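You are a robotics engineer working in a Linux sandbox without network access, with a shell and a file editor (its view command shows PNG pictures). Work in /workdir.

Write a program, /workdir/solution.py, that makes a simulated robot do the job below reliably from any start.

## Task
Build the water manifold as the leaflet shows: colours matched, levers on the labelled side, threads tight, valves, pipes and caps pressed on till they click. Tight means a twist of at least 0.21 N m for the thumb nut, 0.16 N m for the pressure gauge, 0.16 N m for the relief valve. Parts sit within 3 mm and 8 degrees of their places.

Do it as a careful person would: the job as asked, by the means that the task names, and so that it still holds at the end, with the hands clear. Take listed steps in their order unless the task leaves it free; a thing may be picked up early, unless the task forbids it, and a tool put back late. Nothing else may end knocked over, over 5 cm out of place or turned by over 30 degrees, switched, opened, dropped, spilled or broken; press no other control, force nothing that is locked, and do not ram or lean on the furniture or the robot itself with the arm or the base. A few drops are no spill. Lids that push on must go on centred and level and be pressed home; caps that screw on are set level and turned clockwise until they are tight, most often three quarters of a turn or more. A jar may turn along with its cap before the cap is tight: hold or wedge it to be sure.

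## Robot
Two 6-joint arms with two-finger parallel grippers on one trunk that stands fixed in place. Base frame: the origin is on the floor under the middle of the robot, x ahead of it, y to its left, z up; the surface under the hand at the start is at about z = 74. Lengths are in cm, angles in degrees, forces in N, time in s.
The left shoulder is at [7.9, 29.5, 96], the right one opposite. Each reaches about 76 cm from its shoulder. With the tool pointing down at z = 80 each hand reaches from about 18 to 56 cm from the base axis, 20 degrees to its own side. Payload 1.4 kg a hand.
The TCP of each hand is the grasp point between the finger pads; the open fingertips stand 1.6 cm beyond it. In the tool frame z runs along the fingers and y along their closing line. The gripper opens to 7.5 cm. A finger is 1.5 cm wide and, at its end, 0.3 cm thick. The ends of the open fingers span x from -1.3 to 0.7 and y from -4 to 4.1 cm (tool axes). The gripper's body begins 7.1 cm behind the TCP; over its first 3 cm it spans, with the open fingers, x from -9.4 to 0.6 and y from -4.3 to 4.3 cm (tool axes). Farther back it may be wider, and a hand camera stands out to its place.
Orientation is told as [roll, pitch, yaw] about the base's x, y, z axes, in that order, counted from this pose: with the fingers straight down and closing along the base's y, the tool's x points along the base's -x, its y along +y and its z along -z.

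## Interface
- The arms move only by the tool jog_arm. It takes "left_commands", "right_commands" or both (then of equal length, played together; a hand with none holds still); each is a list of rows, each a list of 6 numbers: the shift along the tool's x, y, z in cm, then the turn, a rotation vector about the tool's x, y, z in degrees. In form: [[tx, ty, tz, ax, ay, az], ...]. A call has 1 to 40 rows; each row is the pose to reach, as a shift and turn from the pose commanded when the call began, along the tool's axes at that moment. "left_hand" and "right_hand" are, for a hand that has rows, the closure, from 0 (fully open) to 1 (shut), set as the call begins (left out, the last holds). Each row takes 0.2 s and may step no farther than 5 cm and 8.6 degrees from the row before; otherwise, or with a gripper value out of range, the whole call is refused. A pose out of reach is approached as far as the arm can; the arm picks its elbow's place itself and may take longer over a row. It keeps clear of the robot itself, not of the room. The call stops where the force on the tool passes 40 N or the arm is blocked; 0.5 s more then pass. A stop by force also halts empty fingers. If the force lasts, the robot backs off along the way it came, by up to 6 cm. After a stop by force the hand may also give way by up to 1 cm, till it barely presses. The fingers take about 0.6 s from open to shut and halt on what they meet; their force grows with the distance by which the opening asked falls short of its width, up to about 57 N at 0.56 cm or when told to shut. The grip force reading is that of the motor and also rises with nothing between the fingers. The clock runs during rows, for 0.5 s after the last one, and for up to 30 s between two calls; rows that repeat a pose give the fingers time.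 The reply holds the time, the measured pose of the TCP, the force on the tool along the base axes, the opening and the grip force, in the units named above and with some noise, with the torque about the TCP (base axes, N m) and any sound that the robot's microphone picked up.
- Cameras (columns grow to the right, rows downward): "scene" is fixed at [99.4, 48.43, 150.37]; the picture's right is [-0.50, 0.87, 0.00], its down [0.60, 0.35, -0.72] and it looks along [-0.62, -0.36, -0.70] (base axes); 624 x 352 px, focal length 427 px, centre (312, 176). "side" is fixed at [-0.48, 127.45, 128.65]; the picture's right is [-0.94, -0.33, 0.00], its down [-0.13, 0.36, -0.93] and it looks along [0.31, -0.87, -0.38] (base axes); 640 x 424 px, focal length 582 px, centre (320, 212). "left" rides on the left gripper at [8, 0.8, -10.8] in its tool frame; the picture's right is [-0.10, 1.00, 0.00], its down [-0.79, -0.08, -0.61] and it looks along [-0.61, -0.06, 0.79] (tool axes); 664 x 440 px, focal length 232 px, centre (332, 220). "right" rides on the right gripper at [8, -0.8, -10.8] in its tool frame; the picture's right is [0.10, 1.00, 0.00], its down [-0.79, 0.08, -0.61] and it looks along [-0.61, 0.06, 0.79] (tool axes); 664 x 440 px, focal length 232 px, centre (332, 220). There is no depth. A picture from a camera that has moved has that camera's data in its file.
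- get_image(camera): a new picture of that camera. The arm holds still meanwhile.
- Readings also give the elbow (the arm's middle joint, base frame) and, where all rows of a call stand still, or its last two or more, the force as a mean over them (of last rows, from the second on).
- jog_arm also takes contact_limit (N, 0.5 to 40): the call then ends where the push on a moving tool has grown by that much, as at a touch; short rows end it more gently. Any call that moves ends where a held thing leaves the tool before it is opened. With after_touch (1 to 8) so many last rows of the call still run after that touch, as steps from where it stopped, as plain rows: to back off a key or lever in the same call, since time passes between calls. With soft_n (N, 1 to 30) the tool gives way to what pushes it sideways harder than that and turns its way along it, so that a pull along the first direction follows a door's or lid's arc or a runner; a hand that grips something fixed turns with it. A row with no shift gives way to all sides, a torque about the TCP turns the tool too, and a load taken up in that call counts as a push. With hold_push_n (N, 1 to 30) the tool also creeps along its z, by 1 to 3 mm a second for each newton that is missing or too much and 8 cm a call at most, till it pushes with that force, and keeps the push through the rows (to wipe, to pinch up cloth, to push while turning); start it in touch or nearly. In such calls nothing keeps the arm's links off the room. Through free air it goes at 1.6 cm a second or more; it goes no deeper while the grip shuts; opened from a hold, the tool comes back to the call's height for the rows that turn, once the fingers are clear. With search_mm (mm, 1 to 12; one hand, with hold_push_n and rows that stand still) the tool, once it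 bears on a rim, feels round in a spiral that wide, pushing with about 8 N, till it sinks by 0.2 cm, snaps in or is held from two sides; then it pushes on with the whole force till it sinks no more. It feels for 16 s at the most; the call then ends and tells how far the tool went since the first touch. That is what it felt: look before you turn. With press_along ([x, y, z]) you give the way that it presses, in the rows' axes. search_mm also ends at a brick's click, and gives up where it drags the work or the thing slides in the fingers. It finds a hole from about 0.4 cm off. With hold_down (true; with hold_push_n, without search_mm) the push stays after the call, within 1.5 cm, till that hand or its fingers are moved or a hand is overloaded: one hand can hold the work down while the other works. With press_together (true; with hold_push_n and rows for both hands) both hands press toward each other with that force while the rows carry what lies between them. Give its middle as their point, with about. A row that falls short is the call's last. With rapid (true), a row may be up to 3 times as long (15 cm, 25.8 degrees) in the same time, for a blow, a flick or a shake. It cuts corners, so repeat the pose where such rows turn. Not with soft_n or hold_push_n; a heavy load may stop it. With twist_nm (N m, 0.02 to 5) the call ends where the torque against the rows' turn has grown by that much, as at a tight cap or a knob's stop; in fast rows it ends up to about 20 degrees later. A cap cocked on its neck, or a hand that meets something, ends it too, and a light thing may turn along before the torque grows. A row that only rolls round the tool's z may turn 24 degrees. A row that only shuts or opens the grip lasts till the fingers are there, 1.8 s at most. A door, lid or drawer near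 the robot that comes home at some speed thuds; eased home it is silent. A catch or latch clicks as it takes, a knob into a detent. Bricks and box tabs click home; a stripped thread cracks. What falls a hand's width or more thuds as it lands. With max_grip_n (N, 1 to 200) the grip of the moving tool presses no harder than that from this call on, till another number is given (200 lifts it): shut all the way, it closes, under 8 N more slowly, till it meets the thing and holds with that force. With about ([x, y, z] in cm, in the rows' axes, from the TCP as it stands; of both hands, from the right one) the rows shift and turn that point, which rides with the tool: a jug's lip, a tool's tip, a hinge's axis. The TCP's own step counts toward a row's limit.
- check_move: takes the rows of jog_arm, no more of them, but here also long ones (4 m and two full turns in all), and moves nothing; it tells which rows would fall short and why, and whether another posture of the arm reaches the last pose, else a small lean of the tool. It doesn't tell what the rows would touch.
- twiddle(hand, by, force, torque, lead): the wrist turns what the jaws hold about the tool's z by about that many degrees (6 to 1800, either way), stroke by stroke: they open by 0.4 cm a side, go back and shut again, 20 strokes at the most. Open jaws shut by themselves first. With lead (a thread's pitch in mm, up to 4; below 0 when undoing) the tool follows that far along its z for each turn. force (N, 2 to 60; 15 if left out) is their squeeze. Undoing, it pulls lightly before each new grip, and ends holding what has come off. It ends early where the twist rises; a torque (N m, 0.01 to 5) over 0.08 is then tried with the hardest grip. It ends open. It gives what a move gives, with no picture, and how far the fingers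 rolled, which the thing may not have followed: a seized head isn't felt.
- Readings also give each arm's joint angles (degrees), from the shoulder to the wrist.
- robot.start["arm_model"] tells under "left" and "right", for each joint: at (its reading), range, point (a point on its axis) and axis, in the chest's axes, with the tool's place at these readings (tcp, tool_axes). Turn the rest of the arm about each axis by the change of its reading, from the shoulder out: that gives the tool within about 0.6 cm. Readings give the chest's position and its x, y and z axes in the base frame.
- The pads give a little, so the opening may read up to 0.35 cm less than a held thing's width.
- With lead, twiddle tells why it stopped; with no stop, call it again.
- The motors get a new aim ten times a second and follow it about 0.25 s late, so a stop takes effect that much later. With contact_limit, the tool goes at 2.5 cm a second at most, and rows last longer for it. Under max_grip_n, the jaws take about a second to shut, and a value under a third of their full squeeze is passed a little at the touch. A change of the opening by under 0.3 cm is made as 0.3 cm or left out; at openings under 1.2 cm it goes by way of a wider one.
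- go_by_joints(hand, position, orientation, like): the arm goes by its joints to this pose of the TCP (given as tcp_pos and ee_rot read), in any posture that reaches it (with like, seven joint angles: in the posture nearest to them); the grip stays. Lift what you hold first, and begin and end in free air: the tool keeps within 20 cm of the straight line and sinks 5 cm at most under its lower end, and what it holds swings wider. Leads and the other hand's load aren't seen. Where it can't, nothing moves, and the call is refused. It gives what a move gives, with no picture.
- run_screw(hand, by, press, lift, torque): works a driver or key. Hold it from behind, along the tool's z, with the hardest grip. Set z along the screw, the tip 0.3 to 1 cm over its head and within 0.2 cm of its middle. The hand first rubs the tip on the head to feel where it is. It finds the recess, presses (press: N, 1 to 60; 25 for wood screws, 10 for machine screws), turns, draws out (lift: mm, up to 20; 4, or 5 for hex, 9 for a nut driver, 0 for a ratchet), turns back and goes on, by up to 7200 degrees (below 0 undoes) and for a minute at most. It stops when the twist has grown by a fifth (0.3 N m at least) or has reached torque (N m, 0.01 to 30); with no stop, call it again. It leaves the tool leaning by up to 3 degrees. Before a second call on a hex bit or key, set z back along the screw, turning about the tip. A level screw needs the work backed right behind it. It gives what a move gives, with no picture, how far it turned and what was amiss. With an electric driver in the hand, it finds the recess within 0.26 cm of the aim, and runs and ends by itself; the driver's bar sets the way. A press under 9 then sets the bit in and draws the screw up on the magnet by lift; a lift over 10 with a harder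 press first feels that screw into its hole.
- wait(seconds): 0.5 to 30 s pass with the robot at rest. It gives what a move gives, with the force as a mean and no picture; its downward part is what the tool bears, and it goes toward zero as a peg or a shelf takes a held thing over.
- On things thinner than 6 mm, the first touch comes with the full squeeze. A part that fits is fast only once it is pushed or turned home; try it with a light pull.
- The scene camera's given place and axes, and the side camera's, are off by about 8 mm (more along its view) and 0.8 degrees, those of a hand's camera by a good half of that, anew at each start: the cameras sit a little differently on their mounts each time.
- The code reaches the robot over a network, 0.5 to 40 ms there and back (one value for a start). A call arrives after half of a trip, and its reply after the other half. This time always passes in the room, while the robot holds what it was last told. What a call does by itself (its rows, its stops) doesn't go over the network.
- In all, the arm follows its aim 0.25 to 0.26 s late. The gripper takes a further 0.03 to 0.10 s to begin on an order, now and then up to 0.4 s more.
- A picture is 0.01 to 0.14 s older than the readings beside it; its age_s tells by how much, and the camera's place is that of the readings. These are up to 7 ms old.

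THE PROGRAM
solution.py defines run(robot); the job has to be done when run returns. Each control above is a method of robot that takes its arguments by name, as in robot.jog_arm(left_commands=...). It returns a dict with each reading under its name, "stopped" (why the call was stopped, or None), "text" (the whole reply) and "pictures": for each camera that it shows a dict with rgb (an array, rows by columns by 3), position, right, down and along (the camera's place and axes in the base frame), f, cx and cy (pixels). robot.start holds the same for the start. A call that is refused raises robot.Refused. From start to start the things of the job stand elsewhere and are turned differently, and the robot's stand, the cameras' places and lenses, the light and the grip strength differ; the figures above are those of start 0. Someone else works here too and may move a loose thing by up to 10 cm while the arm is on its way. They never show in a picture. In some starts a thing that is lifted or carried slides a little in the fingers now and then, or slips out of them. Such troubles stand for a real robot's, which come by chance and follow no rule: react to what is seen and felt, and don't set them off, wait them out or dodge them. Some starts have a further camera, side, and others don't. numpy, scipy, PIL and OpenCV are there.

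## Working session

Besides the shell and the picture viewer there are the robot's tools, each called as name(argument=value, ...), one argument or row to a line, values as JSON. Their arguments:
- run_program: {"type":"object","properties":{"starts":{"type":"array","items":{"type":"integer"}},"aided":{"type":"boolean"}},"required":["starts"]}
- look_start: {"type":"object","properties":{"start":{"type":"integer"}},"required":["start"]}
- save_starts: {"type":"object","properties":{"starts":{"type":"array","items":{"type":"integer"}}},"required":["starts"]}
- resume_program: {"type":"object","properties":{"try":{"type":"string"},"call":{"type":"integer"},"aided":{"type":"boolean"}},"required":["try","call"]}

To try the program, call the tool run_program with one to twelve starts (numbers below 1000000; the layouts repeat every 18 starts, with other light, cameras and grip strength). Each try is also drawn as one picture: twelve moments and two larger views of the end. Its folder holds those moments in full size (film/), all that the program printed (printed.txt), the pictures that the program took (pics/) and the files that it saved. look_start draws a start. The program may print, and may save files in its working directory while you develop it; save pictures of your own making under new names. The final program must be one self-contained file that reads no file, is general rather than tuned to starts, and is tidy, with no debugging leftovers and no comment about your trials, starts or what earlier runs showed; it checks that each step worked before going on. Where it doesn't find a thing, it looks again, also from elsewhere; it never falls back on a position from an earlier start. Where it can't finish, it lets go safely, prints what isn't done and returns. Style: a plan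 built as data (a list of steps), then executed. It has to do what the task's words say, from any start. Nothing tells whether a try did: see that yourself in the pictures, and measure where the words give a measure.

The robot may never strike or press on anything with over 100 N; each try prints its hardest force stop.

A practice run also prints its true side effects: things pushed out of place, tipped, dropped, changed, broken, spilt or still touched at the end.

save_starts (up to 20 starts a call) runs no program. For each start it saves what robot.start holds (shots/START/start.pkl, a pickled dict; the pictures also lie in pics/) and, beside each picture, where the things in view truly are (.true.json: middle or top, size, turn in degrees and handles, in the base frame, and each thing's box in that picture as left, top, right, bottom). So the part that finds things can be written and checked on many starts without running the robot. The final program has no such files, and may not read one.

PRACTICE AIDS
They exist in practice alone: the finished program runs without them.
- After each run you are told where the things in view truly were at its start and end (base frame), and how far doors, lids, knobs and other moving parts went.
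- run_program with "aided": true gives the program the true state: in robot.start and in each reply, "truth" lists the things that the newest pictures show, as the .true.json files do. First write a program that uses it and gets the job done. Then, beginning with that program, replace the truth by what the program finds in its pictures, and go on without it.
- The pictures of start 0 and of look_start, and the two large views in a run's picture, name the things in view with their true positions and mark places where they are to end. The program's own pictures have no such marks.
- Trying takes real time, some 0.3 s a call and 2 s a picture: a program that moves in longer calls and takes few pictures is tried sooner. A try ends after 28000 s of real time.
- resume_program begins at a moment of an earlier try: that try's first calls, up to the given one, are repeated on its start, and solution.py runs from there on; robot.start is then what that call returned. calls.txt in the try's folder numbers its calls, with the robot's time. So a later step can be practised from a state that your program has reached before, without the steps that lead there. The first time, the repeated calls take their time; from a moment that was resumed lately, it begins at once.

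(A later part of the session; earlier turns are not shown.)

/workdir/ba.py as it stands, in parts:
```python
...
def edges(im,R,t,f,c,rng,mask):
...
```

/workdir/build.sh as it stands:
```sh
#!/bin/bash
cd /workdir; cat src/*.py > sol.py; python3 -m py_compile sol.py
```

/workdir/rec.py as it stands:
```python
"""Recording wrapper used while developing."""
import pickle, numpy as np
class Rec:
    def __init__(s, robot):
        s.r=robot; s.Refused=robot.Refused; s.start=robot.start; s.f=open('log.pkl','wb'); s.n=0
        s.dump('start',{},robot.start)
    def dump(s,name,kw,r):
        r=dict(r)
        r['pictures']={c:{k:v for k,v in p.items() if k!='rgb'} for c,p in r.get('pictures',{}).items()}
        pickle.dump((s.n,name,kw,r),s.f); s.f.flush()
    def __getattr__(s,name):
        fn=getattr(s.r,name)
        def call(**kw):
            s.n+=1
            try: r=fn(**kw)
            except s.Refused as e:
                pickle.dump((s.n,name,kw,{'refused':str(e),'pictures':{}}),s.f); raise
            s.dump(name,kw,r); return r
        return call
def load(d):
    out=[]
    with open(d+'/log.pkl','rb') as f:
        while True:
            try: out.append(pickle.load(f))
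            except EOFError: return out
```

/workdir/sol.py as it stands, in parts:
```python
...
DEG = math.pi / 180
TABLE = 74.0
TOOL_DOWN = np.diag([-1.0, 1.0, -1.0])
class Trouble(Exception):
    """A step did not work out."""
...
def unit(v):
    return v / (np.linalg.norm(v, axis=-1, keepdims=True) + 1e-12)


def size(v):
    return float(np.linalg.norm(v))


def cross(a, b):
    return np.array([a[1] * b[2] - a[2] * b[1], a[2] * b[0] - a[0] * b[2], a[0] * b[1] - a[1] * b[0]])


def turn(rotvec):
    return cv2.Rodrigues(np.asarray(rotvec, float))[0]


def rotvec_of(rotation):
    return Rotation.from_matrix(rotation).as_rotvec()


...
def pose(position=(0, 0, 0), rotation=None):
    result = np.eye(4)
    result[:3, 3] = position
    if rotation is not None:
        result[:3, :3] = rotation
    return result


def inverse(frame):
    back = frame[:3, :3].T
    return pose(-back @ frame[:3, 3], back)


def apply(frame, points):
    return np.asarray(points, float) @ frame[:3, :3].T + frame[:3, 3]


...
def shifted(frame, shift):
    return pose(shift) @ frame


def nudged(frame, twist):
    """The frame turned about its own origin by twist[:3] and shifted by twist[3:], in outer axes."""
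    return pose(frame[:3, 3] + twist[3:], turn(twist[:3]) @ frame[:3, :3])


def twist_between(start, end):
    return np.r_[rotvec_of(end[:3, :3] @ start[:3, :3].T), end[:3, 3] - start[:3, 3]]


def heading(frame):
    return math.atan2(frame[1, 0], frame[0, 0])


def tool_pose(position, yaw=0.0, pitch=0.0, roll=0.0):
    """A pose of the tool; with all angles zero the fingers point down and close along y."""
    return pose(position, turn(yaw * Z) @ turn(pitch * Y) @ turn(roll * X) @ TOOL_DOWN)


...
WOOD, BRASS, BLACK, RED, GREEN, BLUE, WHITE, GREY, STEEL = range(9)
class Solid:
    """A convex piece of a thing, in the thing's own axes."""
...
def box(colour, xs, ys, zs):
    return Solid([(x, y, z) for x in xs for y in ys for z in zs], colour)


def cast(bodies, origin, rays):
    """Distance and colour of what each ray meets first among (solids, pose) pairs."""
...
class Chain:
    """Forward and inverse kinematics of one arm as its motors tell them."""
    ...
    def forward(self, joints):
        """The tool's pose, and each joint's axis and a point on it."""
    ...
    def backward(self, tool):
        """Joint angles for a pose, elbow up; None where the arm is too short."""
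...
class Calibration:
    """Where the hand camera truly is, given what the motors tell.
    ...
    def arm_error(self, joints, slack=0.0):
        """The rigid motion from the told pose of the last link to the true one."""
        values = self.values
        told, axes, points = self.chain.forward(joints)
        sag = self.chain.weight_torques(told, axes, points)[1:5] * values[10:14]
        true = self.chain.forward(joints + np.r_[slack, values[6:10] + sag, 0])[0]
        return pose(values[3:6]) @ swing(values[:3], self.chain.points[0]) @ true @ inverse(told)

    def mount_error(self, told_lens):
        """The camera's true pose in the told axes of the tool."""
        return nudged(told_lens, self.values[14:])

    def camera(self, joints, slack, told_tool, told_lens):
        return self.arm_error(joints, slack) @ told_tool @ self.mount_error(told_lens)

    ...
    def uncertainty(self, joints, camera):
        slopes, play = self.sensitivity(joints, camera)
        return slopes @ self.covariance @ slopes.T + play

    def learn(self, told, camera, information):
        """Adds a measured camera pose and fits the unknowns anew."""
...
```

```bash
cd /workdir; cat > src/30_vision.py <<'E'
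# ---------------------------------------------------------------- pictures

def colour_odds(rgb, wood):
    """For each pixel, how likely it is to show each of the colours."""
    logs = np.log(cv2.GaussianBlur(rgb, (0, 0), 0.6) + 6) - np.log(wood + 6)
    warm = logs[..., 0] - logs[..., 2]
    odds = np.full(rgb.shape[:2] + (9,), 0.01, np.float32)
    grey = 1 / (1 + np.exp((warm + 0.5 * math.log(wood[0] / wood[2])) / 0.05))
    odds[..., GREY] += grey / (1 + np.exp((logs[..., 0] + 0.1) / 0.05))
    odds[..., WOOD] += 1 - grey
    return odds / odds.sum(-1, keepdims=True)


class Shot:
    """A hand camera's picture with the pose from which it was taken."""

    def __init__(self, picture, camera, wood, hand=(), told=None):
        self.rgb = picture["rgb"].astype(np.float32)
        self.focal, self.centre = picture["f"], np.array([picture["cx"], picture["cy"]])
        self.extent = np.array(self.rgb.shape[1::-1])
        self.camera, self.hand, self.told = camera, list(hand), told
        self.odds = colour_odds(self.rgb, wood)

    @property
    def origin(self):
        return self.camera[:3, 3]

    def fingers(self):
        return [(solids, self.camera @ frame) for solids, frame in self.hand]

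    def project(self, points):
        local = (np.asarray(points) - self.origin) @ self.camera[:3, :3]
        return self.centre + self.focal * local[..., :2] / np.maximum(local[..., 2:], 0.5)

    def rays(self, pixels):
        flat = (np.asarray(pixels, float) - self.centre) / self.focal
        return unit(np.concatenate([flat, np.ones(flat.shape[:-1] + (1,))], -1) @ self.camera[:3, :3].T)

    def at_height(self, pixels, height):
        rays = self.rays(pixels)
        return self.origin + rays * (height - self.origin[2]) / np.minimum(rays[..., 2:], -1e-3)

    def inside(self, pixels, border=2):
        return ((pixels > border) & (pixels < self.extent - border)).all(-1)

    @staticmethod
    def sample(image, pixels):
        """The image's values at a two-dimensional array of pixels."""
        grid = (pixels - 0.5).astype(np.float32)
        return cv2.remap(image, grid, None, cv2.INTER_LINEAR, borderMode=cv2.BORDER_REPLICATE)


def outline(shot, solids, frame, others, spacing):
    """Points on a thing's visible colour edges: place on the thing, pixel, normal, colours inside and outside."""
    points, normals = [], []
    for solid in solids:
        corners = apply(frame, solid.corners)
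        hull = cv2.convexHull(shot.project(corners).astype(np.float32), returnPoints=False)[:, 0]
        ring = corners[np.r_[hull, hull[0]]]
        steps = np.diff(shot.project(ring), axis=0)
        run = np.r_[0, np.cumsum(np.linalg.norm(steps, axis=1))]
        along = np.arange(spacing / 2, min(run[-1], 3000), spacing)
        side = np.searchsorted(run, along) - 1
        share = (along - run[side]) / (run[side + 1] - run[side])
        points.append(ring[side] + share[:, None] * (ring[side + 1] - ring[side]))
        normals.append(unit(steps[side] @ [[0, -1], [1, 0]]))
    points, normals = np.vstack(points), np.vstack(normals)
    pixels = shot.project(points)
    keep = shot.inside(pixels, 4) & ((points - shot.origin) @ shot.camera[:3, 2] > 2)
    points, pixels, normals = points[keep], pixels[keep], normals[keep]
    count = len(points)
    rays = shot.rays(np.vstack([pixels - 0.4 * normals, pixels + 0.8 * normals, pixels + 3 * normals,
                                pixels - 3 * normals]))
    own_depth, own = cast([(solids, frame)], shot.origin, rays[:2 * count])
    other_depth, other = cast(others, shot.origin, rays)
    distance = np.linalg.norm(points - shot.origin, axis=1)
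    outer = np.where(own_depth[count:] < other_depth[count:2 * count], own[count:], other[count:2 * count])
    keep = (own_depth[:count] < distance + 0.3) & (own_depth[count:] > distance - 0.3) & (outer != own[:count])
    keep &= (other_depth.reshape(4, -1) > distance).all(0) & (own_depth[:count] > distance - 1.5)
    return apply(inverse(frame), points[keep]), pixels[keep], normals[keep], own[:count][keep], outer[keep]


def find_edges(shot, pixels, normals, inner, outer, reach):
    """How far along each normal the picture turns from the inner colour to the outer; NaN where it does not."""
    offsets = np.arange(-reach - 3, reach + 3.01, 0.5)
    lines = pixels[:, None] + offsets[None, :, None] * normals[:, None]
    rows = np.arange(len(pixels))
    rgb = ndimage.gaussian_filter1d(shot.sample(shot.rgb, lines), 1.2, axis=1)
    chance = np.zeros(lines.shape[:2], np.float32)
    for colour in np.unique(inner):
        chance[inner == colour] = shot.sample(np.ascontiguousarray(shot.odds[..., colour]), lines[inner == colour])
    chance = ndimage.uniform_filter1d(chance, 4, axis=1)
    fits = np.roll(chance, 4, 1) * (1 - np.roll(chance, -3, 1))
    step = np.roll(rgb, -4, 1) - np.roll(rgb, 4, 1)
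    slope = np.maximum((np.gradient(rgb, axis=1) * unit(step)).sum(-1), 0)
    peaks = (slope >= np.roll(slope, 1, 1)) & (slope > np.roll(slope, -1, 1)) & (abs(offsets) <= reach)
    score = peaks * fits * np.minimum(slope / (0.03 * rgb.max(-1) + 2), 1.5) * shot.inside(lines, 3)
    best = (score * (1 - 0.4 * (offsets / reach) ** 2)).argmax(1).clip(1, len(offsets) - 2)
    before, peak, after = slope[rows, best - 1], slope[rows, best], slope[rows, best + 1]
    found = offsets[best] + 0.25 * (before - after) / np.minimum(before - 2 * peak + after, -1e-6)
    return np.where(score[rows, best] > 0.12, found, np.nan)


@dataclass
class Fit:
    frame: np.ndarray
    information: np.ndarray
    hits: int
    share: float


def refine(shots, solids, frame, spread, others=(), reaches=(6, 4, 2.5, 1.5), spacing=2.0):
    """Fits a thing's pose to its edges. The spread is the covariance of the twist from the given pose."""
    prior, stiffness = frame, np.linalg.inv(spread + 1e-10 * np.eye(6))
    information, hits, total = np.zeros((6, 6)), 0, 0
    for reach in reaches:
        marks, total = [], 0
        for shot in shots:
            points, pixels, normals, inner, outer = outline(shot, solids, frame, [*others, *shot.fingers()], spacing)
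            total += len(points)
            if len(points):
                offsets = find_edges(shot, pixels, normals, inner, outer, reach)
                good = np.isfinite(offsets)
                marks.append((shot, points[good], (pixels + offsets[:, None] * normals)[good], normals[good]))
        if sum(len(mark[1]) for mark in marks) < 8:
            return Fit(frame, np.zeros((6, 6)), 0, 0.0)
        for scale in max(reach / 4, 0.4) * np.array([3, 1.5, 1, 1]):
            misses, slopes = map(np.concatenate, zip(*(edge_misses(frame, *mark) for mark in marks)))
            weights = 1 / (1 + (misses / scale) ** 2) ** 2 / scale ** 2 * min(spacing / 6, 1)
            information = slopes.T @ (slopes * weights[:, None])
            pull = slopes.T @ (weights * misses) + stiffness @ twist_between(frame, prior)
            frame = nudged(frame, np.linalg.solve(information + stiffness, pull))
        hits = int((abs(misses) < 0.8).sum())
    return Fit(frame, information, hits, hits / max(total, 1))


def edge_misses(frame, shot, points, pixels, normals):
    """How far the found edges lie from the model's, in pixels, and how a twist of the thing changes that."""
    world = apply(frame, points)
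    local = (world - shot.origin) @ shot.camera[:3, :3]
    flat = local[:, :2] / local[:, 2:]
    push = shot.focal / local[:, 2:] * np.c_[normals, -(normals * flat).sum(1)] @ shot.camera[:3, :3].T
    misses = ((pixels - shot.centre - shot.focal * flat) * normals).sum(1)
    return misses, np.c_[np.cross(world - frame[:3, 3], push), push]


def carried(covariance, start, end):
    """A twist's covariance about one point, told about another."""
    change = np.eye(6)
    change[3:, :3] = np.cross(np.eye(3), end - start).T
    return change @ covariance @ change.T


def spreads(tilt, spin, across, up):
    return np.diag([tilt * DEG, tilt * DEG, spin * DEG, across, across, up]) ** 2


E
cat > src/25_parts.py <<'E'
PLATE_LENGTH, PLATE_WIDTH, PLATE_TOP = 33.6, 9.0, 0.4
PLATE = [box(GREY, (-PLATE_WIDTH / 2, PLATE_WIDTH / 2), (-PLATE_LENGTH / 2, PLATE_LENGTH / 2), (0, PLATE_TOP))]
FINGER = [Solid([(-1.0, 0, 1.6), (0.3, 0, 1.6), (-1.0, 0.3, 1.6), (0.3, 0.3, 1.6),
                 (-6, 0, -6), (0.6, 0, -6), (-6, 3.5, -6), (0.6, 3.5, -6)], BLACK)]
PALM = [box(BLACK, (-9.4, 0.9), (-6, 6), (-12, -5.5))]
MIRROR = np.diag([1.0, -1.0, 1.0, 1.0])


def hand_bodies(width):
    """The fingers and the gripper's body in the tool's axes."""
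    return [(FINGER, pose(Y * width / 2)), (FINGER, MIRROR @ pose(Y * width / 2)), (PALM, np.eye(4))]


E
cat > src/50_motion.py <<'E'
# ---------------------------------------------------------------- moving and looking with one arm

OPEN = 7.5


class Arm:
    """One arm with its hand camera. Poses are true ones unless they are called told."""

    def __init__(self, robot, side):
        self.robot, self.side, self.sign = robot, side, 1 if side == "left" else -1
        self.chain = Chain(robot.start["arm_model"][side], np.array(robot.start["chest position"]))
        self.calibration = Calibration(self.chain)
        self.joints, self.slack = None, 0.0
        self.take(robot.start)
        self.take(robot.wait(seconds=1))
        self.command = self.told
        picture = robot.get_image(camera=side)["pictures"][side]
        self.told_lens = inverse(self.told) @ self.told_camera(picture)
        self.lens = self.told_lens
        self.wood = np.median(picture["rgb"][20:150].reshape(-1, 3), 0)

    @staticmethod
    def told_camera(picture):
        axes = np.c_[picture["right"], picture["down"], picture["along"]]
        return pose(picture["position"], turn(rotvec_of(axes)))

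    def take(self, reply):
        def reading(name):
            return np.array(reply[f"{self.side}_{name}"], float)
        rotation = Rotation.from_euler("xyz", reading("ee_rot"), degrees=True).as_matrix()
        self.told = pose(reading("tcp_pos"), rotation @ TOOL_DOWN)
        joints = self.chain.backward(self.told)
        if joints is None or abs(joints / DEG - reading("joint angles")[Chain.JOINTS]).max() > 1:
            joints = reading("joint angles")[Chain.JOINTS] * DEG
        if self.joints is not None:
            self.slack = float(np.clip(self.slack - joints[0] + self.joints[0], -Calibration.PLAY, Calibration.PLAY))
        self.joints, self.width, self.force = joints, float(reading("width")), reading("ft_force")
        self.reply = reply
        return reply

    @property
    def tool(self):
        return self.calibration.camera(self.joints, self.slack, self.told, self.told_lens) @ inverse(self.lens)

    def solve(self, tool):
        """The joints and the told pose that put the tool at a true pose; None where it is out of reach."""
        link = tool @ self.lens @ inverse(self.calibration.mount_error(self.told_lens))
        told = inverse(self.calibration.arm_error(self.joints)) @ link
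        for last in (False, False, True):
            joints = self.chain.backward(told)
            if joints is None or last:
                return None if joints is None else (joints, told)
            told = inverse(self.calibration.arm_error(joints)) @ link

    def margin(self, tool):
        """How far the joints stay from their limits at a pose; below zero where it cannot be reached."""
        solution = self.solve(tool)
        return -1.0 if solution is None else self.chain.margin(solution[0])

    def reach(self, tool):
        solution = self.solve(tool)
        if solution is None or self.chain.margin(solution[0]) < 0:
            raise Trouble(f"the {self.side} arm cannot reach {tool[:3, 3].round(1)}")
        return solution

    def play(self, poses, width=None, **options):
        """Runs through told poses, one a row. Gives the last reply."""
        for first in range(0, len(poses), 40):
            batch = [inverse(self.command) @ told for told in poses[first:first + 40]]
            rows = [[*map(float, step[:3, 3]), *map(float, rotvec_of(step[:3, :3]) / DEG)] for step in batch]
            if width is not None:
                options[f"{self.side}_hand"] = float(np.clip(1 - width / OPEN, 0, 1))
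            reply = self.take(self.robot.jog_arm(**{f"{self.side}_commands": rows}, **options))
            self.command = self.command @ batch[-1]
            if reply["stopped"] or "hold_push_n" in options or "soft_n" in options:
                self.command = self.told
                break
        return reply

    def travel(self, tool, width=None):
        """Goes to a pose through free air, along the joints' shortest way."""
        goal, told = self.reach(tool)
        start = self.chain.backward(self.command)
        start = self.joints if start is None or abs(start - self.joints).max() > 10 * DEG else start
        count = int(abs(goal - start).max() / (8 * DEG)) + 1
        while True:
            shares = np.linspace(0, 1, count + 1)[1:]
            poses = [self.chain.forward(start + (goal - start) * (s + s * s * (3 - 2 * s)) / 2)[0] for s in shares]
            poses[-1] = told
            steps = np.array([twist_between(a, b) for a, b in zip([self.command] + poses, poses)])
            if count > 150 or (np.linalg.norm(steps[:, :3], axis=1).max() < 8 * DEG
                               and np.linalg.norm(steps[:, 3:], axis=1).max() < 4):
                break
            count += 1 + count // 5
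        for first in range(0, len(poses), 20):
            self.expect_free(self.play(poses[first:first + 20], width))

    def path(self, goal, step):
        twist = twist_between(self.command, goal)
        count = int(max(size(twist[3:]) / step, size(twist[:3]) / (6 * DEG))) + 1
        return [nudged(self.command, twist * share) for share in np.linspace(0, 1, count + 1)[1:]]

    def line(self, tool, step=2.0, width=None, **options):
        """Goes straight to a pose."""
        return self.play(self.path(self.reach(tool)[1], step), width, **options)

    def shift(self, by, step=2.0, width=None, **options):
        return self.play(self.path(shifted(self.command, by), step), width, **options)

    def expect_free(self, reply):
        if reply["stopped"]:
            raise Trouble(f"the {self.side} arm was stopped: {reply['stopped']}")

    def settle(self, tool, within=0.06, height=0.15, rounds=8):
        """Nudges the soft arm till it rests at a pose."""
        for _ in range(rounds):
            miss = twist_between(self.tool, tool)
            if size(miss[3:5]) < within and abs(miss[5]) < height and size(miss[:3]) < 0.8 * DEG:
                return True
            miss[3:] *= min(1.0, 1.0 / (size(miss[3:]) + 1e-9))
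            miss[:3] *= min(0.6, 3 * DEG / (size(miss[:3]) + 1e-9))
            self.play([nudged(self.command, 0.8 * miss)])
        return False

    def look(self):
        self.take(self.robot.wait(seconds=0.5))
        picture = self.robot.get_image(camera=self.side)["pictures"][self.side]
        told = (self.joints, self.slack, self.told_camera(picture) @ inverse(self.told_lens), self.told_lens)
        hand = [(solids, inverse(self.lens) @ frame) for solids, frame in hand_bodies(self.width)]
        return Shot(picture, self.calibration.camera(*told), self.wood, hand, told)


E
cat > src/60_world.py <<'E'
# ---------------------------------------------------------------- the plate as the landmark

def table_map(shot, channels, height, origin, shape, cell):
    """Some colours' odds on a level grid; rows run along x, columns along y. Unseen cells are NaN."""
    xs, ys = np.meshgrid(*(origin[k] + cell * np.arange(shape[k]) for k in (0, 1)), indexing="ij")
    points = np.dstack([xs, ys, np.full(shape, height)])
    pixels = shot.project(points)
    values = shot.sample(np.ascontiguousarray(shot.odds[..., channels].sum(-1)), pixels)
    hidden = np.isfinite(cast(shot.fingers(), shot.origin, shot.rays(pixels.reshape(-1, 2)))[0]).reshape(shape)
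    return np.where(shot.inside(pixels) & ~hidden, values, np.nan)


def search_plate(shot):
    """The plate's rough pose from one picture, or None."""
    origin, cell = np.array([10.0, -50.0]), 0.5
    grey = np.nan_to_num(table_map(shot, [GREY], TABLE + PLATE_TOP, origin, (120, 200), cell) - 0.5)
    xs, ys = np.meshgrid(*[cell * np.arange(-42, 43)] * 2, indexing="ij")
    best = (0.3, None)
    for yaw in np.arange(-90, 90, 3) * DEG:
        across, along = xs * math.cos(yaw) + ys * math.sin(yaw), ys * math.cos(yaw) - xs * math.sin(yaw)
        out = np.maximum(abs(across) - PLATE_WIDTH / 2, abs(along) - PLATE_LENGTH / 2)
        kernel = (out < 0) / (out < 0).sum() - ((out > 0) & (out < 2)) / ((out > 0) & (out < 2)).sum()
        score = cv2.filter2D(grey, -1, kernel, borderType=cv2.BORDER_CONSTANT)
        if score.max() > best[0]:
            cells = np.array(np.unravel_index(score.argmax(), score.shape))
            best = (score.max(), pose([*(origin + cell * cells), TABLE], turn(yaw * Z)))
    return best[1]


def sight_plate(arm, shot, plate, others=(), guess=None):
    """Corrects a picture's pose by the plate's edges. Gives the fit, or None if they are not where they should be."""
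    spread = arm.calibration.uncertainty(shot.told[0], shot.camera)
    doubt = 4 * math.sqrt(np.trace(spread[:3, :3]) + np.trace(spread[3:, 3:]) / 400) * shot.focal
    reaches = [reach for reach in (25, 16, 10, 6) if reach < doubt] + [6, 4, 2.5, 1.5]
    spread = carried(4 * spread, shot.origin, plate[:3, 3])
    fit = refine([shot], PLATE, plate if guess is None else guess, spread, others, reaches, spacing=5)
    if fit.hits < 30 or fit.share < 0.5:
        return None
    change = carried(np.linalg.inv(fit.information + 1e-3 * np.eye(6)), fit.frame[:3, 3], shot.origin)
    shot.camera = plate @ inverse(fit.frame) @ shot.camera
    fit.information = np.linalg.inv(change)
    return fit


E
cat > solution.py <<'E'
import sys; sys.path.insert(0,'/workdir')
import rec, pickle
from sol import *
np.set_printoptions(precision=2,suppress=True,linewidth=170)
LOG=open('dbg.txt','w')
def log(*a): print(*a,file=LOG,flush=True)
def aim(arm,target,dist,yaw,pitch,roll=0,row=150):
    """tool pose that shows target in the middle column at the given row"""
    T=tool_pose([0,0,0],yaw*DEG,pitch*DEG,roll*DEG); C=T@arm.lens
    d=C[:3,:3]@unit(np.array([0,(row-220)/232.4,1])); return shifted(T,np.array(target)-dist*d-C[:3,3])
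def run(robot):
    robot=rec.Rec(robot)
    truth=robot.start['truth']
    plate=pose([*truth[0]['centre'][:2],74])
    arms=[Arm(robot,s) for s in('left','right')]
    saved=[]
    for arm in arms: arm.travel(tool_pose([28,arm.sign*36,97]))
    for arm in arms:
        c=plate[:3,3]; s=arm.sign
        for k,(dy,dist,yaw,pitch,roll) in enumerate([(0,30,0,0,0),(4,26,0,-20,0),(5,27,50,0,0),(-5,27,-50,0,0),(0,24,0,10,20),(0,24,0,-10,-20),(-8,22,-20,-25,0),(10,22,20,-25,0),(8,30,-80,-10,0),(0,19,0,0,0)]):
            T=aim(arm,c+[0,dy*s,0],dist,yaw*s,pitch,roll*s)
            if arm.margin(T)<2*DEG: log('skip',k); continue
            arm.travel(T); sh=arm.look(); before=sh.camera
            g=search_plate(sh) if k==0 else None
            if g is not None: log('found',g[:3,3],heading(g)/DEG)
            f=sight_plate(arm,sh,plate,guess=g)
            if f is None: log('no fit',k); continue
            arm.calibration.learn(sh.told,sh.camera,f.information)
            d=twist_between(before,sh.camera); log(arm.side,k,f.hits,round(f.share,2),d[:3]/DEG,d[3:])
        # close-ups
        done=set()
        things=[t for t in truth if (t['centre'][1]>c[1])==(s>0) and t['name']!='mounting plate']
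        tg=[(t['name'],t['centre']) for t in things]
        if s<0: tg+=[('gauge',[c[0]-19.5,c[1]-27,77]),('relief',[c[0]-13,c[1]-41,76]),('end',[30.8,-11,76]),('mid',[29,3,76]),('stud',[c[0],c[1]-15,77])]
        else: tg+=[('inlet',[27,15,76]),('stud',[c[0],c[1]+15,77])]
        for name,p in tg:
            key=(name.split()[-1],round(p[2]))
            if key in done: continue
            done.add(key)
            for yaw,pitch in((0,0),(0,-25),(60,-20),(-60,-20),(100,-10),(-100,-10)):
                T=aim(arm,p,17,yaw,pitch,row=120)
                T[2,3]=max(T[2,3],84.5 if s<0 else 82.5)
                if arm.margin(T)<2*DEG or (T@arm.lens)[0,3]<18: continue
                arm.travel(T); sh=arm.look(); log('shot',robot.n,name,yaw,pitch)
                saved.append((name,p,arm.side,sh.camera,sh.rgb.astype('u1'),sh.told))
        arm.travel(tool_pose([28,s*36,97]))
    # fingers seen by the other hand
    L,R=arms
    for w in(3.0,):
        L.travel(tool_pose([40,c[1]+8,90]),width=w)
        for yaw,pitch,dist in((90,-45,24),(70,-45,24),(50,-45,24),(90,-60,24)):
            T=aim(R,[41,c[1]+8,92],dist,yaw,pitch,row=150)
            if R.margin(T)<2*DEG: log('skip',yaw); continue
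            R.travel(T); sh=R.look(); sl=L.look(); saved.append(('finger',L.tool,'right',sh.camera,sh.rgb.astype('u1'),sh.told))
    pickle.dump((saved,[a.calibration.values for a in arms],[a.told_lens for a in arms]),open('saved.pkl','wb'))
E
./build.sh
```

```text
(no output)
```

run_program(
  starts=[0],
  aided=true,
)

```text
start 0: the program crashed; ended at 198 s after 130 calls; force stops 0; side effects: none; picture: runs/006_start0/film.png
truly, at the start (base frame, cm): mounting plate middle [45.5, 4.0, 76.7], turned -90.0 degrees; manifold bar middle [28.7, 3.0, 76.1], turned -82.0 degrees; spacer sleeve middle [34.3, 53.0, 75.1], turned -124.0 degrees; spacer sleeve middle [39.8, 52.7, 75.1], turned 149.0 degrees; thumb nut middle [31.5, 46.4, 75.2], turned -84.0 degrees; thumb nut middle [29.4, 37.6, 75.2], turned 178.0 degrees; blue lever valve middle [56.5, 39.4, 75.0], turned -8.0 degrees; blue pipe middle [48.5, -25.7, 77.8], turned -90.0 degrees; test cap middle [41.0, -20.1, 75.5], turned -90.0 degrees; red lever valve middle [42.7, 43.4, 75.4], turned 85.0 degrees; red pipe middle [45.1, -47.8, 74.9], turned -139.0 degrees; test cap middle [41.0, -25.7, 75.5], turned -90.0 degrees; white lever valve middle [47.5, 28.1, 76.9], turned -90.0 degrees; white pipe middle [48.5, -20.1, 77.8], turned -90.0 degrees; test cap middle [41.0, -31.3, 75.5], turned -90.0 degrees; green lever valve middle [44.7, 38.4, 75.4], turned -9.0 degrees
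truly, at the end (base frame, cm): mounting plate middle [45.5, 4.0, 76.7], turned -90.0 degrees; manifold bar middle [28.7, 3.0, 76.1], turned -82.0 degrees; spacer sleeve middle [34.3, 53.0, 75.1], turned -124.0 degrees; spacer sleeve middle [39.8, 52.7, 75.1], turned 149.0 degrees; thumb nut middle [31.5, 46.4, 75.2], turned -84.0 degrees; thumb nut middle [29.4, 37.6, 75.2], turned 178.0 degrees; blue lever valve middle [56.5, 39.4, 75.0], turned -8.0 degrees; blue pipe middle [48.5, -25.7, 77.8], turned -90.0 degrees; test cap middle [41.0, -20.1, 75.5], turned -90.0 degrees; red lever valve middle [42.7, 43.4, 75.4], turned 85.0 degrees; red pipe middle [45.1, -47.8, 74.9], turned -139.0 degrees; test cap middle [41.0, -25.7, 75.5], turned -90.0 degrees; white lever valve middle [47.5, 28.1, 76.9], turned -90.0 degrees; white pipe middle [48.5, -20.1, 77.8], turned -90.0 degrees; test cap middle [41.0, -31.3, 75.5], turned -90.0 degrees; green lever valve middle [44.7, 38.4, 75.4], turned -9.0 degrees
Traceback (most recent call last):
  File "solution.py", line 44, in run
    arm.travel(T); sh=arm.look(); log('shot',robot.n,name,yaw,pitch)
    ~~~~~~~~~~^^^
  File "/workdir/sol.py", line 552, in travel
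    self.expect_free(self.play(poses[first:first + 20], width))
                     ~~~~~~~~~^^^^^^^^^^^^^^^^^^^^^^^^^^^^^^^^
  File "/workdir/sol.py", line 529, in play
    reply = self.take(self.robot.jog_arm(**{f"{self.side}_commands": rows}, **options))
                      ~~~~~~~~~~~~~~~~~~^^^^^^^^^^^^^^^^^^^^^^^^^^^^^^^^^^^^^^^^^^^^^^
  File "/workdir/rec.py", line 15, in call
    try: r=fn(**kw)
           ~~^^^^^^
Refused: row 1 steps farther than a row can; nothing moved
```

```bash
cd /workdir; grep -v "^shot" $(ls -d runs/* | tail -1)/dbg.txt; grep -c "^shot" $(ls -d runs/* | tail -1)/dbg.txt
```

```text
skip 0
left 1 151 0.94 [-0.58  1.14 -2.56] [ 0.38  0.13 -0.46]
left 2 137 0.96 [-0.28 -0.18 -0.11] [ 0.03  0.33 -0.06]
skip 3
skip 4
left 5 158 0.89 [-0.52  0.    0.15] [-0.02  0.04 -0.06]
left 6 165 0.82 [-0.02  0.27 -0.22] [ 0.03  0.09 -0.17]
left 7 149 0.76 [ 0.04  0.09 -0.06] [-0.04 -0.06  0.02]
left 8 85 0.79 [-0.14 -0.06 -0.05] [ 0.17  0.01 -0.07]
left 9 211 0.94 [-0.05  0.04  0.07] [0.04 0.1  0.05]
30
```

```bash
cd /workdir; python3 - <<'E'
from sol import *
import rec
L=rec.load('runs/006_start0')
for n,name,kw,r in L[-5:]:
    print(n,name,np.round(kw.get('right_commands',kw.get('left_commands',[[0]]))[-1],1),[l for l in r.get('text','').split('\n') if not l.startswith(('right_','chest','left_')) or 'tcp' in l or 'joint' in l])
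ch=Chain(L[0][3]['arm_model']['left'],np.array([0,0,96.]))
for pitch in(0,-15,-45,15,30,45):
  print('pitch',pitch,'(radial, negative = fingers outward); z range per radius from the foot')
  s=''
  for r in range(10,66,5):
    zs=[z for z in range(72,125) if (q:=ch.backward(tool_pose([6+r,30,z],0,pitch*DEG))) is not None and ch.margin(q)>2*DEG]
    s+=f' {r}:{zs[0]}-{zs[-1]}' if zs else f' {r}:none'
  print(s)
E
```

```text
126 jog_arm [   2.8   -2.7   -1.9  -18.1   12.3 -101.5] ['time: 194.2', 'left_tcp_pos: [42.43, 18.66, 85.32]', 'left_joint angles: [12.5, 31.7, 0.0, 92.8, 53.3, 91.7, 57.7]', 'right_tcp_pos: [28.18, -36.2, 97.23]', 'right_joint angles: [-12.7, 0.7, 0.0, 105.8, 74.0, 90.7, -12.8]', "left joints allow a turn about the tool's z of: [180.0, -60.0]"]
127 jog_arm [ -6.6  -0.2   1.3  -6.4  -8.3 -56.3] ['time: 197.1', 'left_tcp_pos: [47.11, 23.29, 84.3]', 'left_joint angles: [7.8, 36.2, 0.0, 87.1, 59.4, 100.3, 109.4]', 'right_tcp_pos: [28.18, -36.2, 97.23]', 'right_joint angles: [-12.7, 0.7, 0.0, 105.8, 74.0, 90.7, -12.8]', "left joints allow a turn about the tool's z of: [230.0, 0.0]"]
128 wait [0] ['time: 198.1', 'left_tcp_pos: [47.12, 23.29, 84.31]', 'left_joint angles: [7.7, 36.2, 0.0, 87.1, 59.4, 100.3, 109.4]', 'right_tcp_pos: [28.18, -36.2, 97.23]', 'right_joint angles: [-12.7, 0.7, 0.0, 105.8, 74.0, 90.7, -12.8]']
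129 get_image [0] ['taken']
130 jog_arm [ 14.4  21.5   1.7  11.5   7.5 117.4] ['']
pitch 0 (radial, negative = fingers outward); z range per radius from the foot
 10:72-99 15:72-101 20:72-102 25:72-102 30:72-101 35:72-99 40:72-95 45:72-89 50:none 55:none 60:none 65:none
pitch -15 (radial, negative = fingers outward); z range per radius from the foot
 10:79-102 15:72-105 20:72-107 25:72-108 30:72-108 35:72-107 40:72-105 45:72-101 50:72-94 55:72-79 60:none 65:none
pitch -45 (radial, negative = fingers outward); z range per radius from the foot
 10:93-113 15:86-117 20:85-120 25:72-122 30:72-122 35:72-122 40:72-121 45:72-118 50:72-114 55:72-109 60:72-102 65:72-91
pitch 15 (radial, negative = fingers outward); z range per radius from the foot
 10:72-97 15:72-97 20:72-97 25:72-96 30:72-94 35:72-90 40:72-83 45:none 50:none 55:none 60:none 65:none
pitch 30 (radial, negative = fingers outward); z range per radius from the foot
 10:72-95 15:72-94 20:72-93 25:72-90 30:72-85 35:72-76 40:none 45:none 50:none 55:none 60:none 65:none
pitch 45 (radial, negative = fingers outward); z range per radius from the foot
 10:72-92 15:72-90 20:72-87 25:72-81 30:none 35:none 40:none 45:none 50:none 55:none 60:none 65:none
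```

```bash
cd /workdir; cp solution.py tmp/capture.py; python3 - <<'E'
import json
for s in range(18):
    T=json.load(open(f'shots/{s}/pics/000_scene.true.json'))['things']; print(s,[(t['centre'][:2],t['yaw']) for t in T if t['name'] in('mounting plate','manifold bar')],end='; ')
E
cat > solution.py <<'E'
import sys; sys.path.insert(0,'/workdir')
from sol import *
import re
LOG=open('dbg.txt','w')
def log(*a): print(*a,file=LOG,flush=True)
def run(robot):
    L,R=[Arm(robot,s) for s in('left','right')]
    R.travel(tool_pose([28,-36,97])); L.travel(tool_pose([36,25,92]))
    def chk(T):
        s=inverse(L.command)@T
        return robot.check_move(left_commands=[[*map(float,s[:3,3]),*map(float,rotvec_of(s[:3,:3])/DEG)]])['text']
    q0=L.joints.copy(); log(q0/DEG)
    for j,vals in((5,(105,109,112,116,-109,-112)),(3,(78,80,83,86)),(4,(140,160,170,20,10)),(2,(20,12,6))):
        for v in vals:
            q=q0.copy(); q[j]=v*DEG
            if j==2: q[1]=60*DEG
            log(j,v,chk(L.chain.forward(q)[0])[:170])
    for yaw in (0,60,90):
        for x in (24,22,20,18,16):
            L.travel(tool_pose([30,5,88],yaw*DEG))
            log(yaw,x,[chk(tool_pose([x,5,z],yaw*DEG))[25:110] for z in (76,83)])
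    L.travel(tool_pose([36,25,92]))
    for j,v in((5,116),(3,86),(3,83)):
        q=q0.copy(); q[j]=v*DEG
        r=L.play(L.path(L.chain.forward(q)[0],3)); log(j,v,L.joints/DEG,r['stopped'],[l for l in r['text'].split('\n') if not l.startswith(('right_','chest','left_'))])
        r=L.play([L.command]); log(L.joints/DEG)
        robot.go_by_joints(hand='left',position=[36,25,92],orientation=[0,0,0]); L.command=tool_pose([36,25,92])
E
```

```text
0 [([45.5, 4.0], -90.0), ([28.7, 3.0], -82.0)]; 1 [([35.5, -1.0], -90.0), ([19.0, -1.6], -90.0)]; 2 [([45.5, 9.0], -90.0), ([28.1, 7.8], -96.0)]; 3 [([35.5, -6.0], -90.0), ([19.6, -5.0], -90.0)]; 4 [([35.5, -1.0], -90.0), ([18.4, -1.0], -91.0)]; 5 [([35.5, 9.0], -90.0), ([21.0, 7.7], -95.0)]; 6 [([45.5, 14.0], -90.0), ([31.5, 13.2], -89.0)]; 7 [([50.5, 14.0], -90.0), ([33.7, 15.5], -86.0)]; 8 [([40.5, -1.0], -90.0), ([26.1, -1.9], -87.0)]; 9 [([35.5, -6.0], -90.0), ([19.6, -6.5], -88.0)]; 10 [([35.5, -6.0], -90.0), ([21.1, -6.6], -89.0)]; 11 [([50.5, 4.0], -90.0), ([36.1, 3.4], -91.0)]; 12 [([40.5, 9.0], -90.0), ([26.0, 8.9], -91.0)]; 13 [([45.5, -1.0], -90.0), ([28.4, -1.8], -83.0)]; 14 [([45.5, 4.0], -90.0), ([32.0, 4.0], -90.0)]; 15 [([45.5, -1.0], -90.0), ([28.4, -1.8], -82.0)]; 16 [([40.5, -1.0], -90.0), ([22.9, 0.3], -98.0)]; 17 [([40.5, -1.0], -90.0), ([24.7, -1.6], -93.0)]; 
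```

run_program(
  starts=[1],
)

```text
start 1: the program crashed; ended at 17 s after 54 calls; force stops 0; side effects: none; picture: runs/007_start1/film.png
truly, at the start (base frame, cm): mounting plate middle [35.5, -1.0, 76.7], turned -90.0 degrees; manifold bar middle [19.0, -1.6, 76.1], turned -90.0 degrees; spacer sleeve middle [18.2, 46.2, 75.1], turned 6.0 degrees; spacer sleeve middle [19.4, 41.5, 75.5], turned 74.0 degrees; thumb nut middle [31.3, 40.3, 75.2], turned 115.0 degrees; thumb nut middle [27.3, 32.7, 75.2], turned -155.0 degrees; blue lever valve middle [37.5, 28.7, 76.9], turned -90.0 degrees; blue pipe middle [38.5, -30.7, 77.8], turned -90.0 degrees; test cap middle [31.0, -25.1, 75.5], turned -90.0 degrees; red lever valve middle [36.1, 35.5, 75.4], turned -89.0 degrees; red pipe middle [35.5, -49.4, 74.9], turned -87.0 degrees; test cap middle [26.4, -40.9, 75.5], turned 89.0 degrees; white lever valve middle [37.5, 23.1, 76.9], turned -90.0 degrees; white pipe middle [38.5, -25.1, 77.8], turned -90.0 degrees; test cap middle [31.0, -36.3, 75.5], turned -90.0 degrees; green lever valve middle [49.3, 37.7, 75.0], turned 16.0 degrees
truly, at the end (base frame, cm): mounting plate middle [35.5, -1.0, 76.7], turned -90.0 degrees; manifold bar middle [19.0, -1.6, 76.1], turned -90.0 degrees; spacer sleeve middle [18.2, 46.2, 75.1], turned 6.0 degrees; spacer sleeve middle [19.4, 41.5, 75.5], turned 74.0 degrees; thumb nut middle [31.3, 40.3, 75.2], turned 115.0 degrees; thumb nut middle [27.3, 32.7, 75.2], turned -155.0 degrees; blue lever valve middle [37.5, 28.7, 76.9], turned -90.0 degrees; blue pipe middle [38.5, -30.7, 77.8], turned -90.0 degrees; test cap middle [31.0, -25.1, 75.5], turned -90.0 degrees; red lever valve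 middle [36.1, 35.5, 75.4], turned -89.0 degrees; red pipe middle [35.5, -49.4, 74.9], turned -87.0 degrees; test cap middle [26.4, -40.9, 75.5], turned 89.0 degrees; white lever valve middle [37.5, 23.1, 76.9], turned -90.0 degrees; white pipe middle [38.5, -25.1, 77.8], turned -90.0 degrees; test cap middle [31.0, -36.3, 75.5], turned -90.0 degrees; green lever valve middle [49.3, 37.7, 75.0], turned 16.0 degrees
Traceback (most recent call last):
  File "solution.py", line 20, in run
    L.travel(tool_pose([30,5,88],yaw*DEG))
    ~~~~~~~~^^^^^^^^^^^^^^^^^^^^^^^^^^^^^^
  File "/workdir/sol.py", line 538, in travel
    goal, told = self.reach(tool)
                 ~~~~~~~~~~^^^^^^
  File "/workdir/sol.py", line 519, in reach
    raise Trouble(f"the {self.side} arm cannot reach {tool[:3, 3].round(1)}")
sol.Trouble: the left arm cannot reach [30.  5. 88.]
```

```bash
cd /workdir; cat $(ls -d runs/* | tail -1)/dbg.txt
```

```text
[ 8.48608808 18.81480101 95.42629002 65.80348486 90.3020795   8.39275383]
5 105 every row is in reach
5 109 every row is in reach
5 112 every row is in reach
5 116 every row is in reach
5 -109 every row is in reach
5 -112 every row is in reach
3 78 every row is in reach
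3 80 every row is in reach
3 83 every row is in reach
3 86 every row is in reach
4 140 every row is in reach
4 160 every row is in reach
4 170 every row is in reach
4 20 every row is in reach
4 10 every row is in reach
2 20 every row is in reach
2 12 every row is in reach
2 6 every row is in reach
0 24 ['', '']
0 22 ['', '']
0 20 ['', '']
0 18 ['', '']
0 16 ["t: row 1 (row 1: the arm would meet the robot's body; short by 1.6 cm and 0.0 degrees", "t: row 1 (row 1: the arm would meet the robot's body; short by 1.3 cm and 0.0 degrees"]
60 24 ['', '']
60 22 ["t: row 1 (row 1: the arm would meet the robot's body; short by 0.3 cm and 0.0 degrees", '']
60 20 ["t: row 1 (row 1: the arm would meet the robot's body; short by 3.3 cm and 0.0 degrees", "t: row 1 (row 1: the arm would meet the robot's body; short by 1.2 cm and 0.0 degrees"]
60 18 ["t: row 1 (row 1: the arm would meet the robot's body; short by 5.8 cm and 0.0 degrees", "t: row 1 (row 1: the arm would meet the robot's body; short by 3.1 cm and 0.0 degrees"]
60 16 ["t: row 1 (row 1: the arm would meet the robot's body; short by 7.8 cm and 0.0 degrees", "t: row 1 (row 1: the arm would meet the robot's body; short by 5.0 cm and 0.0 degrees"]
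```

```bash
cd /workdir
python3 - <<'E'
from sol import *
import rec
np.set_printoptions(precision=2,suppress=True,linewidth=170)
L=rec.load('runs/006_start0')
for k in(-5,-4,-1):
    a=np.array(L[k][2]['left_commands']); print(len(a),a[:2],a[-1])
E
```

```text
20 [[-0.44  0.61 -2.93  3.49  1.08  2.91]
 [-0.16  0.39 -2.93  3.27  1.72 -0.41]] [   2.75   -2.71   -1.86  -18.14   12.26 -101.54]
12 [[ -1.45  -0.86  -0.03  -0.96  -0.51  -6.11]
 [ -1.82  -0.88   0.14  -1.84  -1.1  -12.06]] [ -6.61  -0.16   1.33  -6.44  -8.28 -56.27]
20 [[6.91 7.76 0.91 0.17 0.63 3.85]
 [7.56 8.57 0.94 0.24 0.96 7.38]] [ 14.39  21.5    1.66  11.54   7.48 117.36]
```

```bash
cd /workdir; python3 - <<'E'
from sol import *
import rec
np.set_printoptions(precision=2,suppress=True,linewidth=170)
L=rec.load('runs/006_start0')
def T(r): return pose(r['left_tcp_pos'],Rotation.from_euler('xyz',r['left_ee_rot'],degrees=True).as_matrix()@TOOL_DOWN)
prev=T(L[0][3])
for n,name,kw,r in L:
    if 'left_commands' in kw and 'text' in r:
        a=np.array(kw['left_commands'])[-1]; want=prev@pose(a[:3],turn(a[3:]*DEG)); d=twist_between(want,T(r))
        if size(d[3:])>1 or size(d[:3])>2*DEG: print(n,d[:3]/DEG,d[3:],want[:3,3],r['left_joint angles'],r['stopped'],[l for l in r['text'].split('\n') if not l.startswith(('right_','chest','left_','time'))])
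    if 'left_tcp_pos' in r: prev=T(r)
E
```

```text
(no output)
```

```bash
cd /workdir; python3 - <<'E'
s=open('src/50_motion.py').read()
s=s.replace("""            self.command = self.command @ batch[-1]
""","""            last = poses[first + len(batch) - 1]
            self.command = pose(last[:3, 3], turn(rotvec_of(last[:3, :3])))
""")
open('src/50_motion.py','w').write(s)
s=open('tmp/capture.py').read()
s=s.replace("[(0,30,0,0,0),(4,26,0,-20,0),(5,27,50,0,0),(-5,27,-50,0,0),(0,24,0,10,20),","[(4,28,-20,-10,0),(4,26,0,-20,0),(5,27,50,0,0),(5,25,-70,-10,0),(6,22,0,0,15),")
open('solution.py','w').write(s)
E
./build.sh
```

```text
(no output)
```

run_program(
  starts=[0],
  aided=true,
)

```text
start 0: the program ran to its end; ended at 506 s after 337 calls; force stops 0; side effects: none; picture: runs/008_start0/film.png
truly, at the start (base frame, cm): mounting plate middle [45.5, 4.0, 76.7], turned -90.0 degrees; manifold bar middle [28.7, 3.0, 76.1], turned -82.0 degrees; spacer sleeve middle [34.3, 53.0, 75.1], turned -124.0 degrees; spacer sleeve middle [39.8, 52.7, 75.1], turned 149.0 degrees; thumb nut middle [31.5, 46.4, 75.2], turned -84.0 degrees; thumb nut middle [29.4, 37.6, 75.2], turned 178.0 degrees; blue lever valve middle [56.5, 39.4, 75.0], turned -8.0 degrees; blue pipe middle [48.5, -25.7, 77.8], turned -90.0 degrees; test cap middle [41.0, -20.1, 75.5], turned -90.0 degrees; red lever valve middle [42.7, 43.4, 75.4], turned 85.0 degrees; red pipe middle [45.1, -47.8, 74.9], turned -139.0 degrees; test cap middle [41.0, -25.7, 75.5], turned -90.0 degrees; white lever valve middle [47.5, 28.1, 76.9], turned -90.0 degrees; white pipe middle [48.5, -20.1, 77.8], turned -90.0 degrees; test cap middle [41.0, -31.3, 75.5], turned -90.0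 degrees; green lever valve middle [44.7, 38.4, 75.4], turned -9.0 degrees
truly, at the end (base frame, cm): mounting plate middle [45.5, 4.0, 76.7], turned -90.0 degrees; manifold bar middle [28.7, 3.0, 76.1], turned -82.0 degrees; spacer sleeve middle [34.3, 53.0, 75.1], turned -124.0 degrees; spacer sleeve middle [39.8, 52.7, 75.1], turned 149.0 degrees; thumb nut middle [31.5, 46.4, 75.2], turned -84.0 degrees; thumb nut middle [29.4, 37.6, 75.2], turned 178.0 degrees; blue lever valve middle [56.5, 39.4, 75.0], turned -8.0 degrees; blue pipe middle [48.5, -25.7, 77.8], turned -90.0 degrees; test cap middle [41.0, -20.1, 75.5], turned -90.0 degrees; red lever valve middle [42.7, 43.4, 75.4], turned 85.0 degrees; red pipe middle [45.1, -47.8, 74.9], turned -139.0 degrees; test cap middle [41.0, -25.7, 75.5], turned -90.0 degrees; white lever valve middle [47.5, 28.1, 76.9], turned -90.0 degrees; white pipe middle [48.5, -20.1, 77.8], turned -90.0 degrees; test cap middle [41.0, -31.3, 75.5], turned -90.0 degrees; green lever valve middle [44.7, 38.4, 75.4], turned -9.0 degrees
```

```bash
cd /workdir; grep -v "^shot" $(ls -d runs/* | tail -1)/dbg.txt; grep "^shot" $(ls -d runs/* | tail -1)/dbg.txt | cut -d' ' -f3- | sed 's/ -\?[0-9]* -\?[0-9]*$//' | uniq -c
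```

```text
found [46.  5. 74.] 0.0
left 0 120 0.92 [-1.45  1.36 -2.4 ] [ 0.5   0.16 -0.55]
left 1 145 0.89 [ 0.32 -0.37 -0.09] [ 0.07 -0.03 -0.14]
left 2 139 0.97 [-0.32  0.49 -0.23] [0.03 0.11 0.08]
left 3 100 0.91 [ 0.14  0.34 -0.01] [ 0.27 -0.01 -0.05]
skip 4
left 5 162 0.91 [-0.05 -0.3  -0.07] [-0.13 -0.05  0.  ]
left 6 168 0.84 [ 0.08  0.13 -0.21] [-0.02  0.03 -0.08]
left 7 149 0.77 [-0.03 -0.03 -0.16] [-0.05  0.07  0.02]
left 8 92 0.86 [-0.03  0.04  0.05] [-0.   -0.07 -0.05]
left 9 214 0.93 [-0.05  0.06  0.11] [0.09 0.09 0.  ]
found [46.  4. 74.] 0.0
right 0 126 0.96 [-1.57  1.54  1.21] [ 0.75 -0.1  -0.64]
right 1 149 0.92 [0.13 0.05 0.03] [ 0.08 -0.14 -0.03]
right 2 144 0.99 [0.26 0.15 0.15] [-0.18 -0.13 -0.03]
right 3 103 0.97 [-0.24  0.27 -0.02] [ 0.18  0.03 -0.02]
skip 4
right 5 166 0.94 [0.11 0.02 0.05] [-0.02  0.05  0.07]
right 6 186 0.93 [-0.06  0.01  0.06] [-0.1   0.03 -0.06]
right 7 172 0.9 [-0.02  0.01  0.11] [-0.02 -0.05  0.  ]
right 8 97 0.91 [0.15 0.06 0.05] [ 0.04  0.03 -0.1 ]
skip 9
      5 spacer sleeve
      5 thumb nut
      5 blue lever valve
      6 white lever valve
      4 inlet
      6 stud
      3 manifold bar
      6 blue pipe
      6 test cap
      5 red pipe
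      5 gauge
      6 relief
      5 end
      4 mid
      5 stud
```

```bash
cd /workdir
cat >> dev.py <<'E'
def crop(cam,rgb_,p,half=3.6,out=380,f=232.4):
    """view of point p re-rendered by a virtual camera that looks straight at it, z up; half = half width in cm"""
    o=cam[:3,3]; d=np.array(p)-o; dist=np.linalg.norm(d); z=d/dist; x=np.cross(z,[0,0,1]); x/=np.linalg.norm(x); y=np.cross(z,x)
    V=np.eye(4); V[:3,:3]=np.c_[x,y,z]; V[:3,3]=o; F=out/2/half*dist
    u,v=np.meshgrid(np.arange(out)+.5-out/2,np.arange(out)+.5-out/2); r=np.dstack([u/F,v/F,np.ones_like(u)])@(cam[:3,:3].T@V[:3,:3]).T
    im=cv2.remap(rgb_,(332-.5+f*r[...,0]/r[...,2]).astype('f4'),(220-.5+f*r[...,1]/r[...,2]).astype('f4'),cv2.INTER_CUBIC)
    def pj(P):
        Q=(np.atleast_2d(P)-o)@V[:3,:3]; return out/2-.5+F*Q[:,:2]/Q[:,2:]
    return np.ascontiguousarray(im),pj
E
python3 - <<'E'
from dev import *
S,_,_=pickle.load(open('runs/008_start0/saved.pkl','rb'))
print([(i,s[0]) for i,s in enumerate(S) if i==0 or S[i-1][0]!=s[0]],len(S))
ims=[]
for name in('blue lever valve','white lever valve','gauge','relief'):
    for s in [s for s in S if s[0]==name][:5]: ims.append(crop(s[3],s[4],s[1],half=3.6 if 'valve' in name else 6,out=340)[0])
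grid(ims,5)
E
```

```text
[(0, 'spacer sleeve'), (5, 'thumb nut'), (10, 'blue lever valve'), (15, 'white lever valve'), (21, 'inlet'), (25, 'stud'), (31, 'manifold bar'), (34, 'blue pipe'), (40, 'test cap'), (46, 'red pipe'), (51, 'gauge'), (56, 'relief'), (62, 'end'), (67, 'mid'), (71, 'stud'), (76, 'finger')] 80
```

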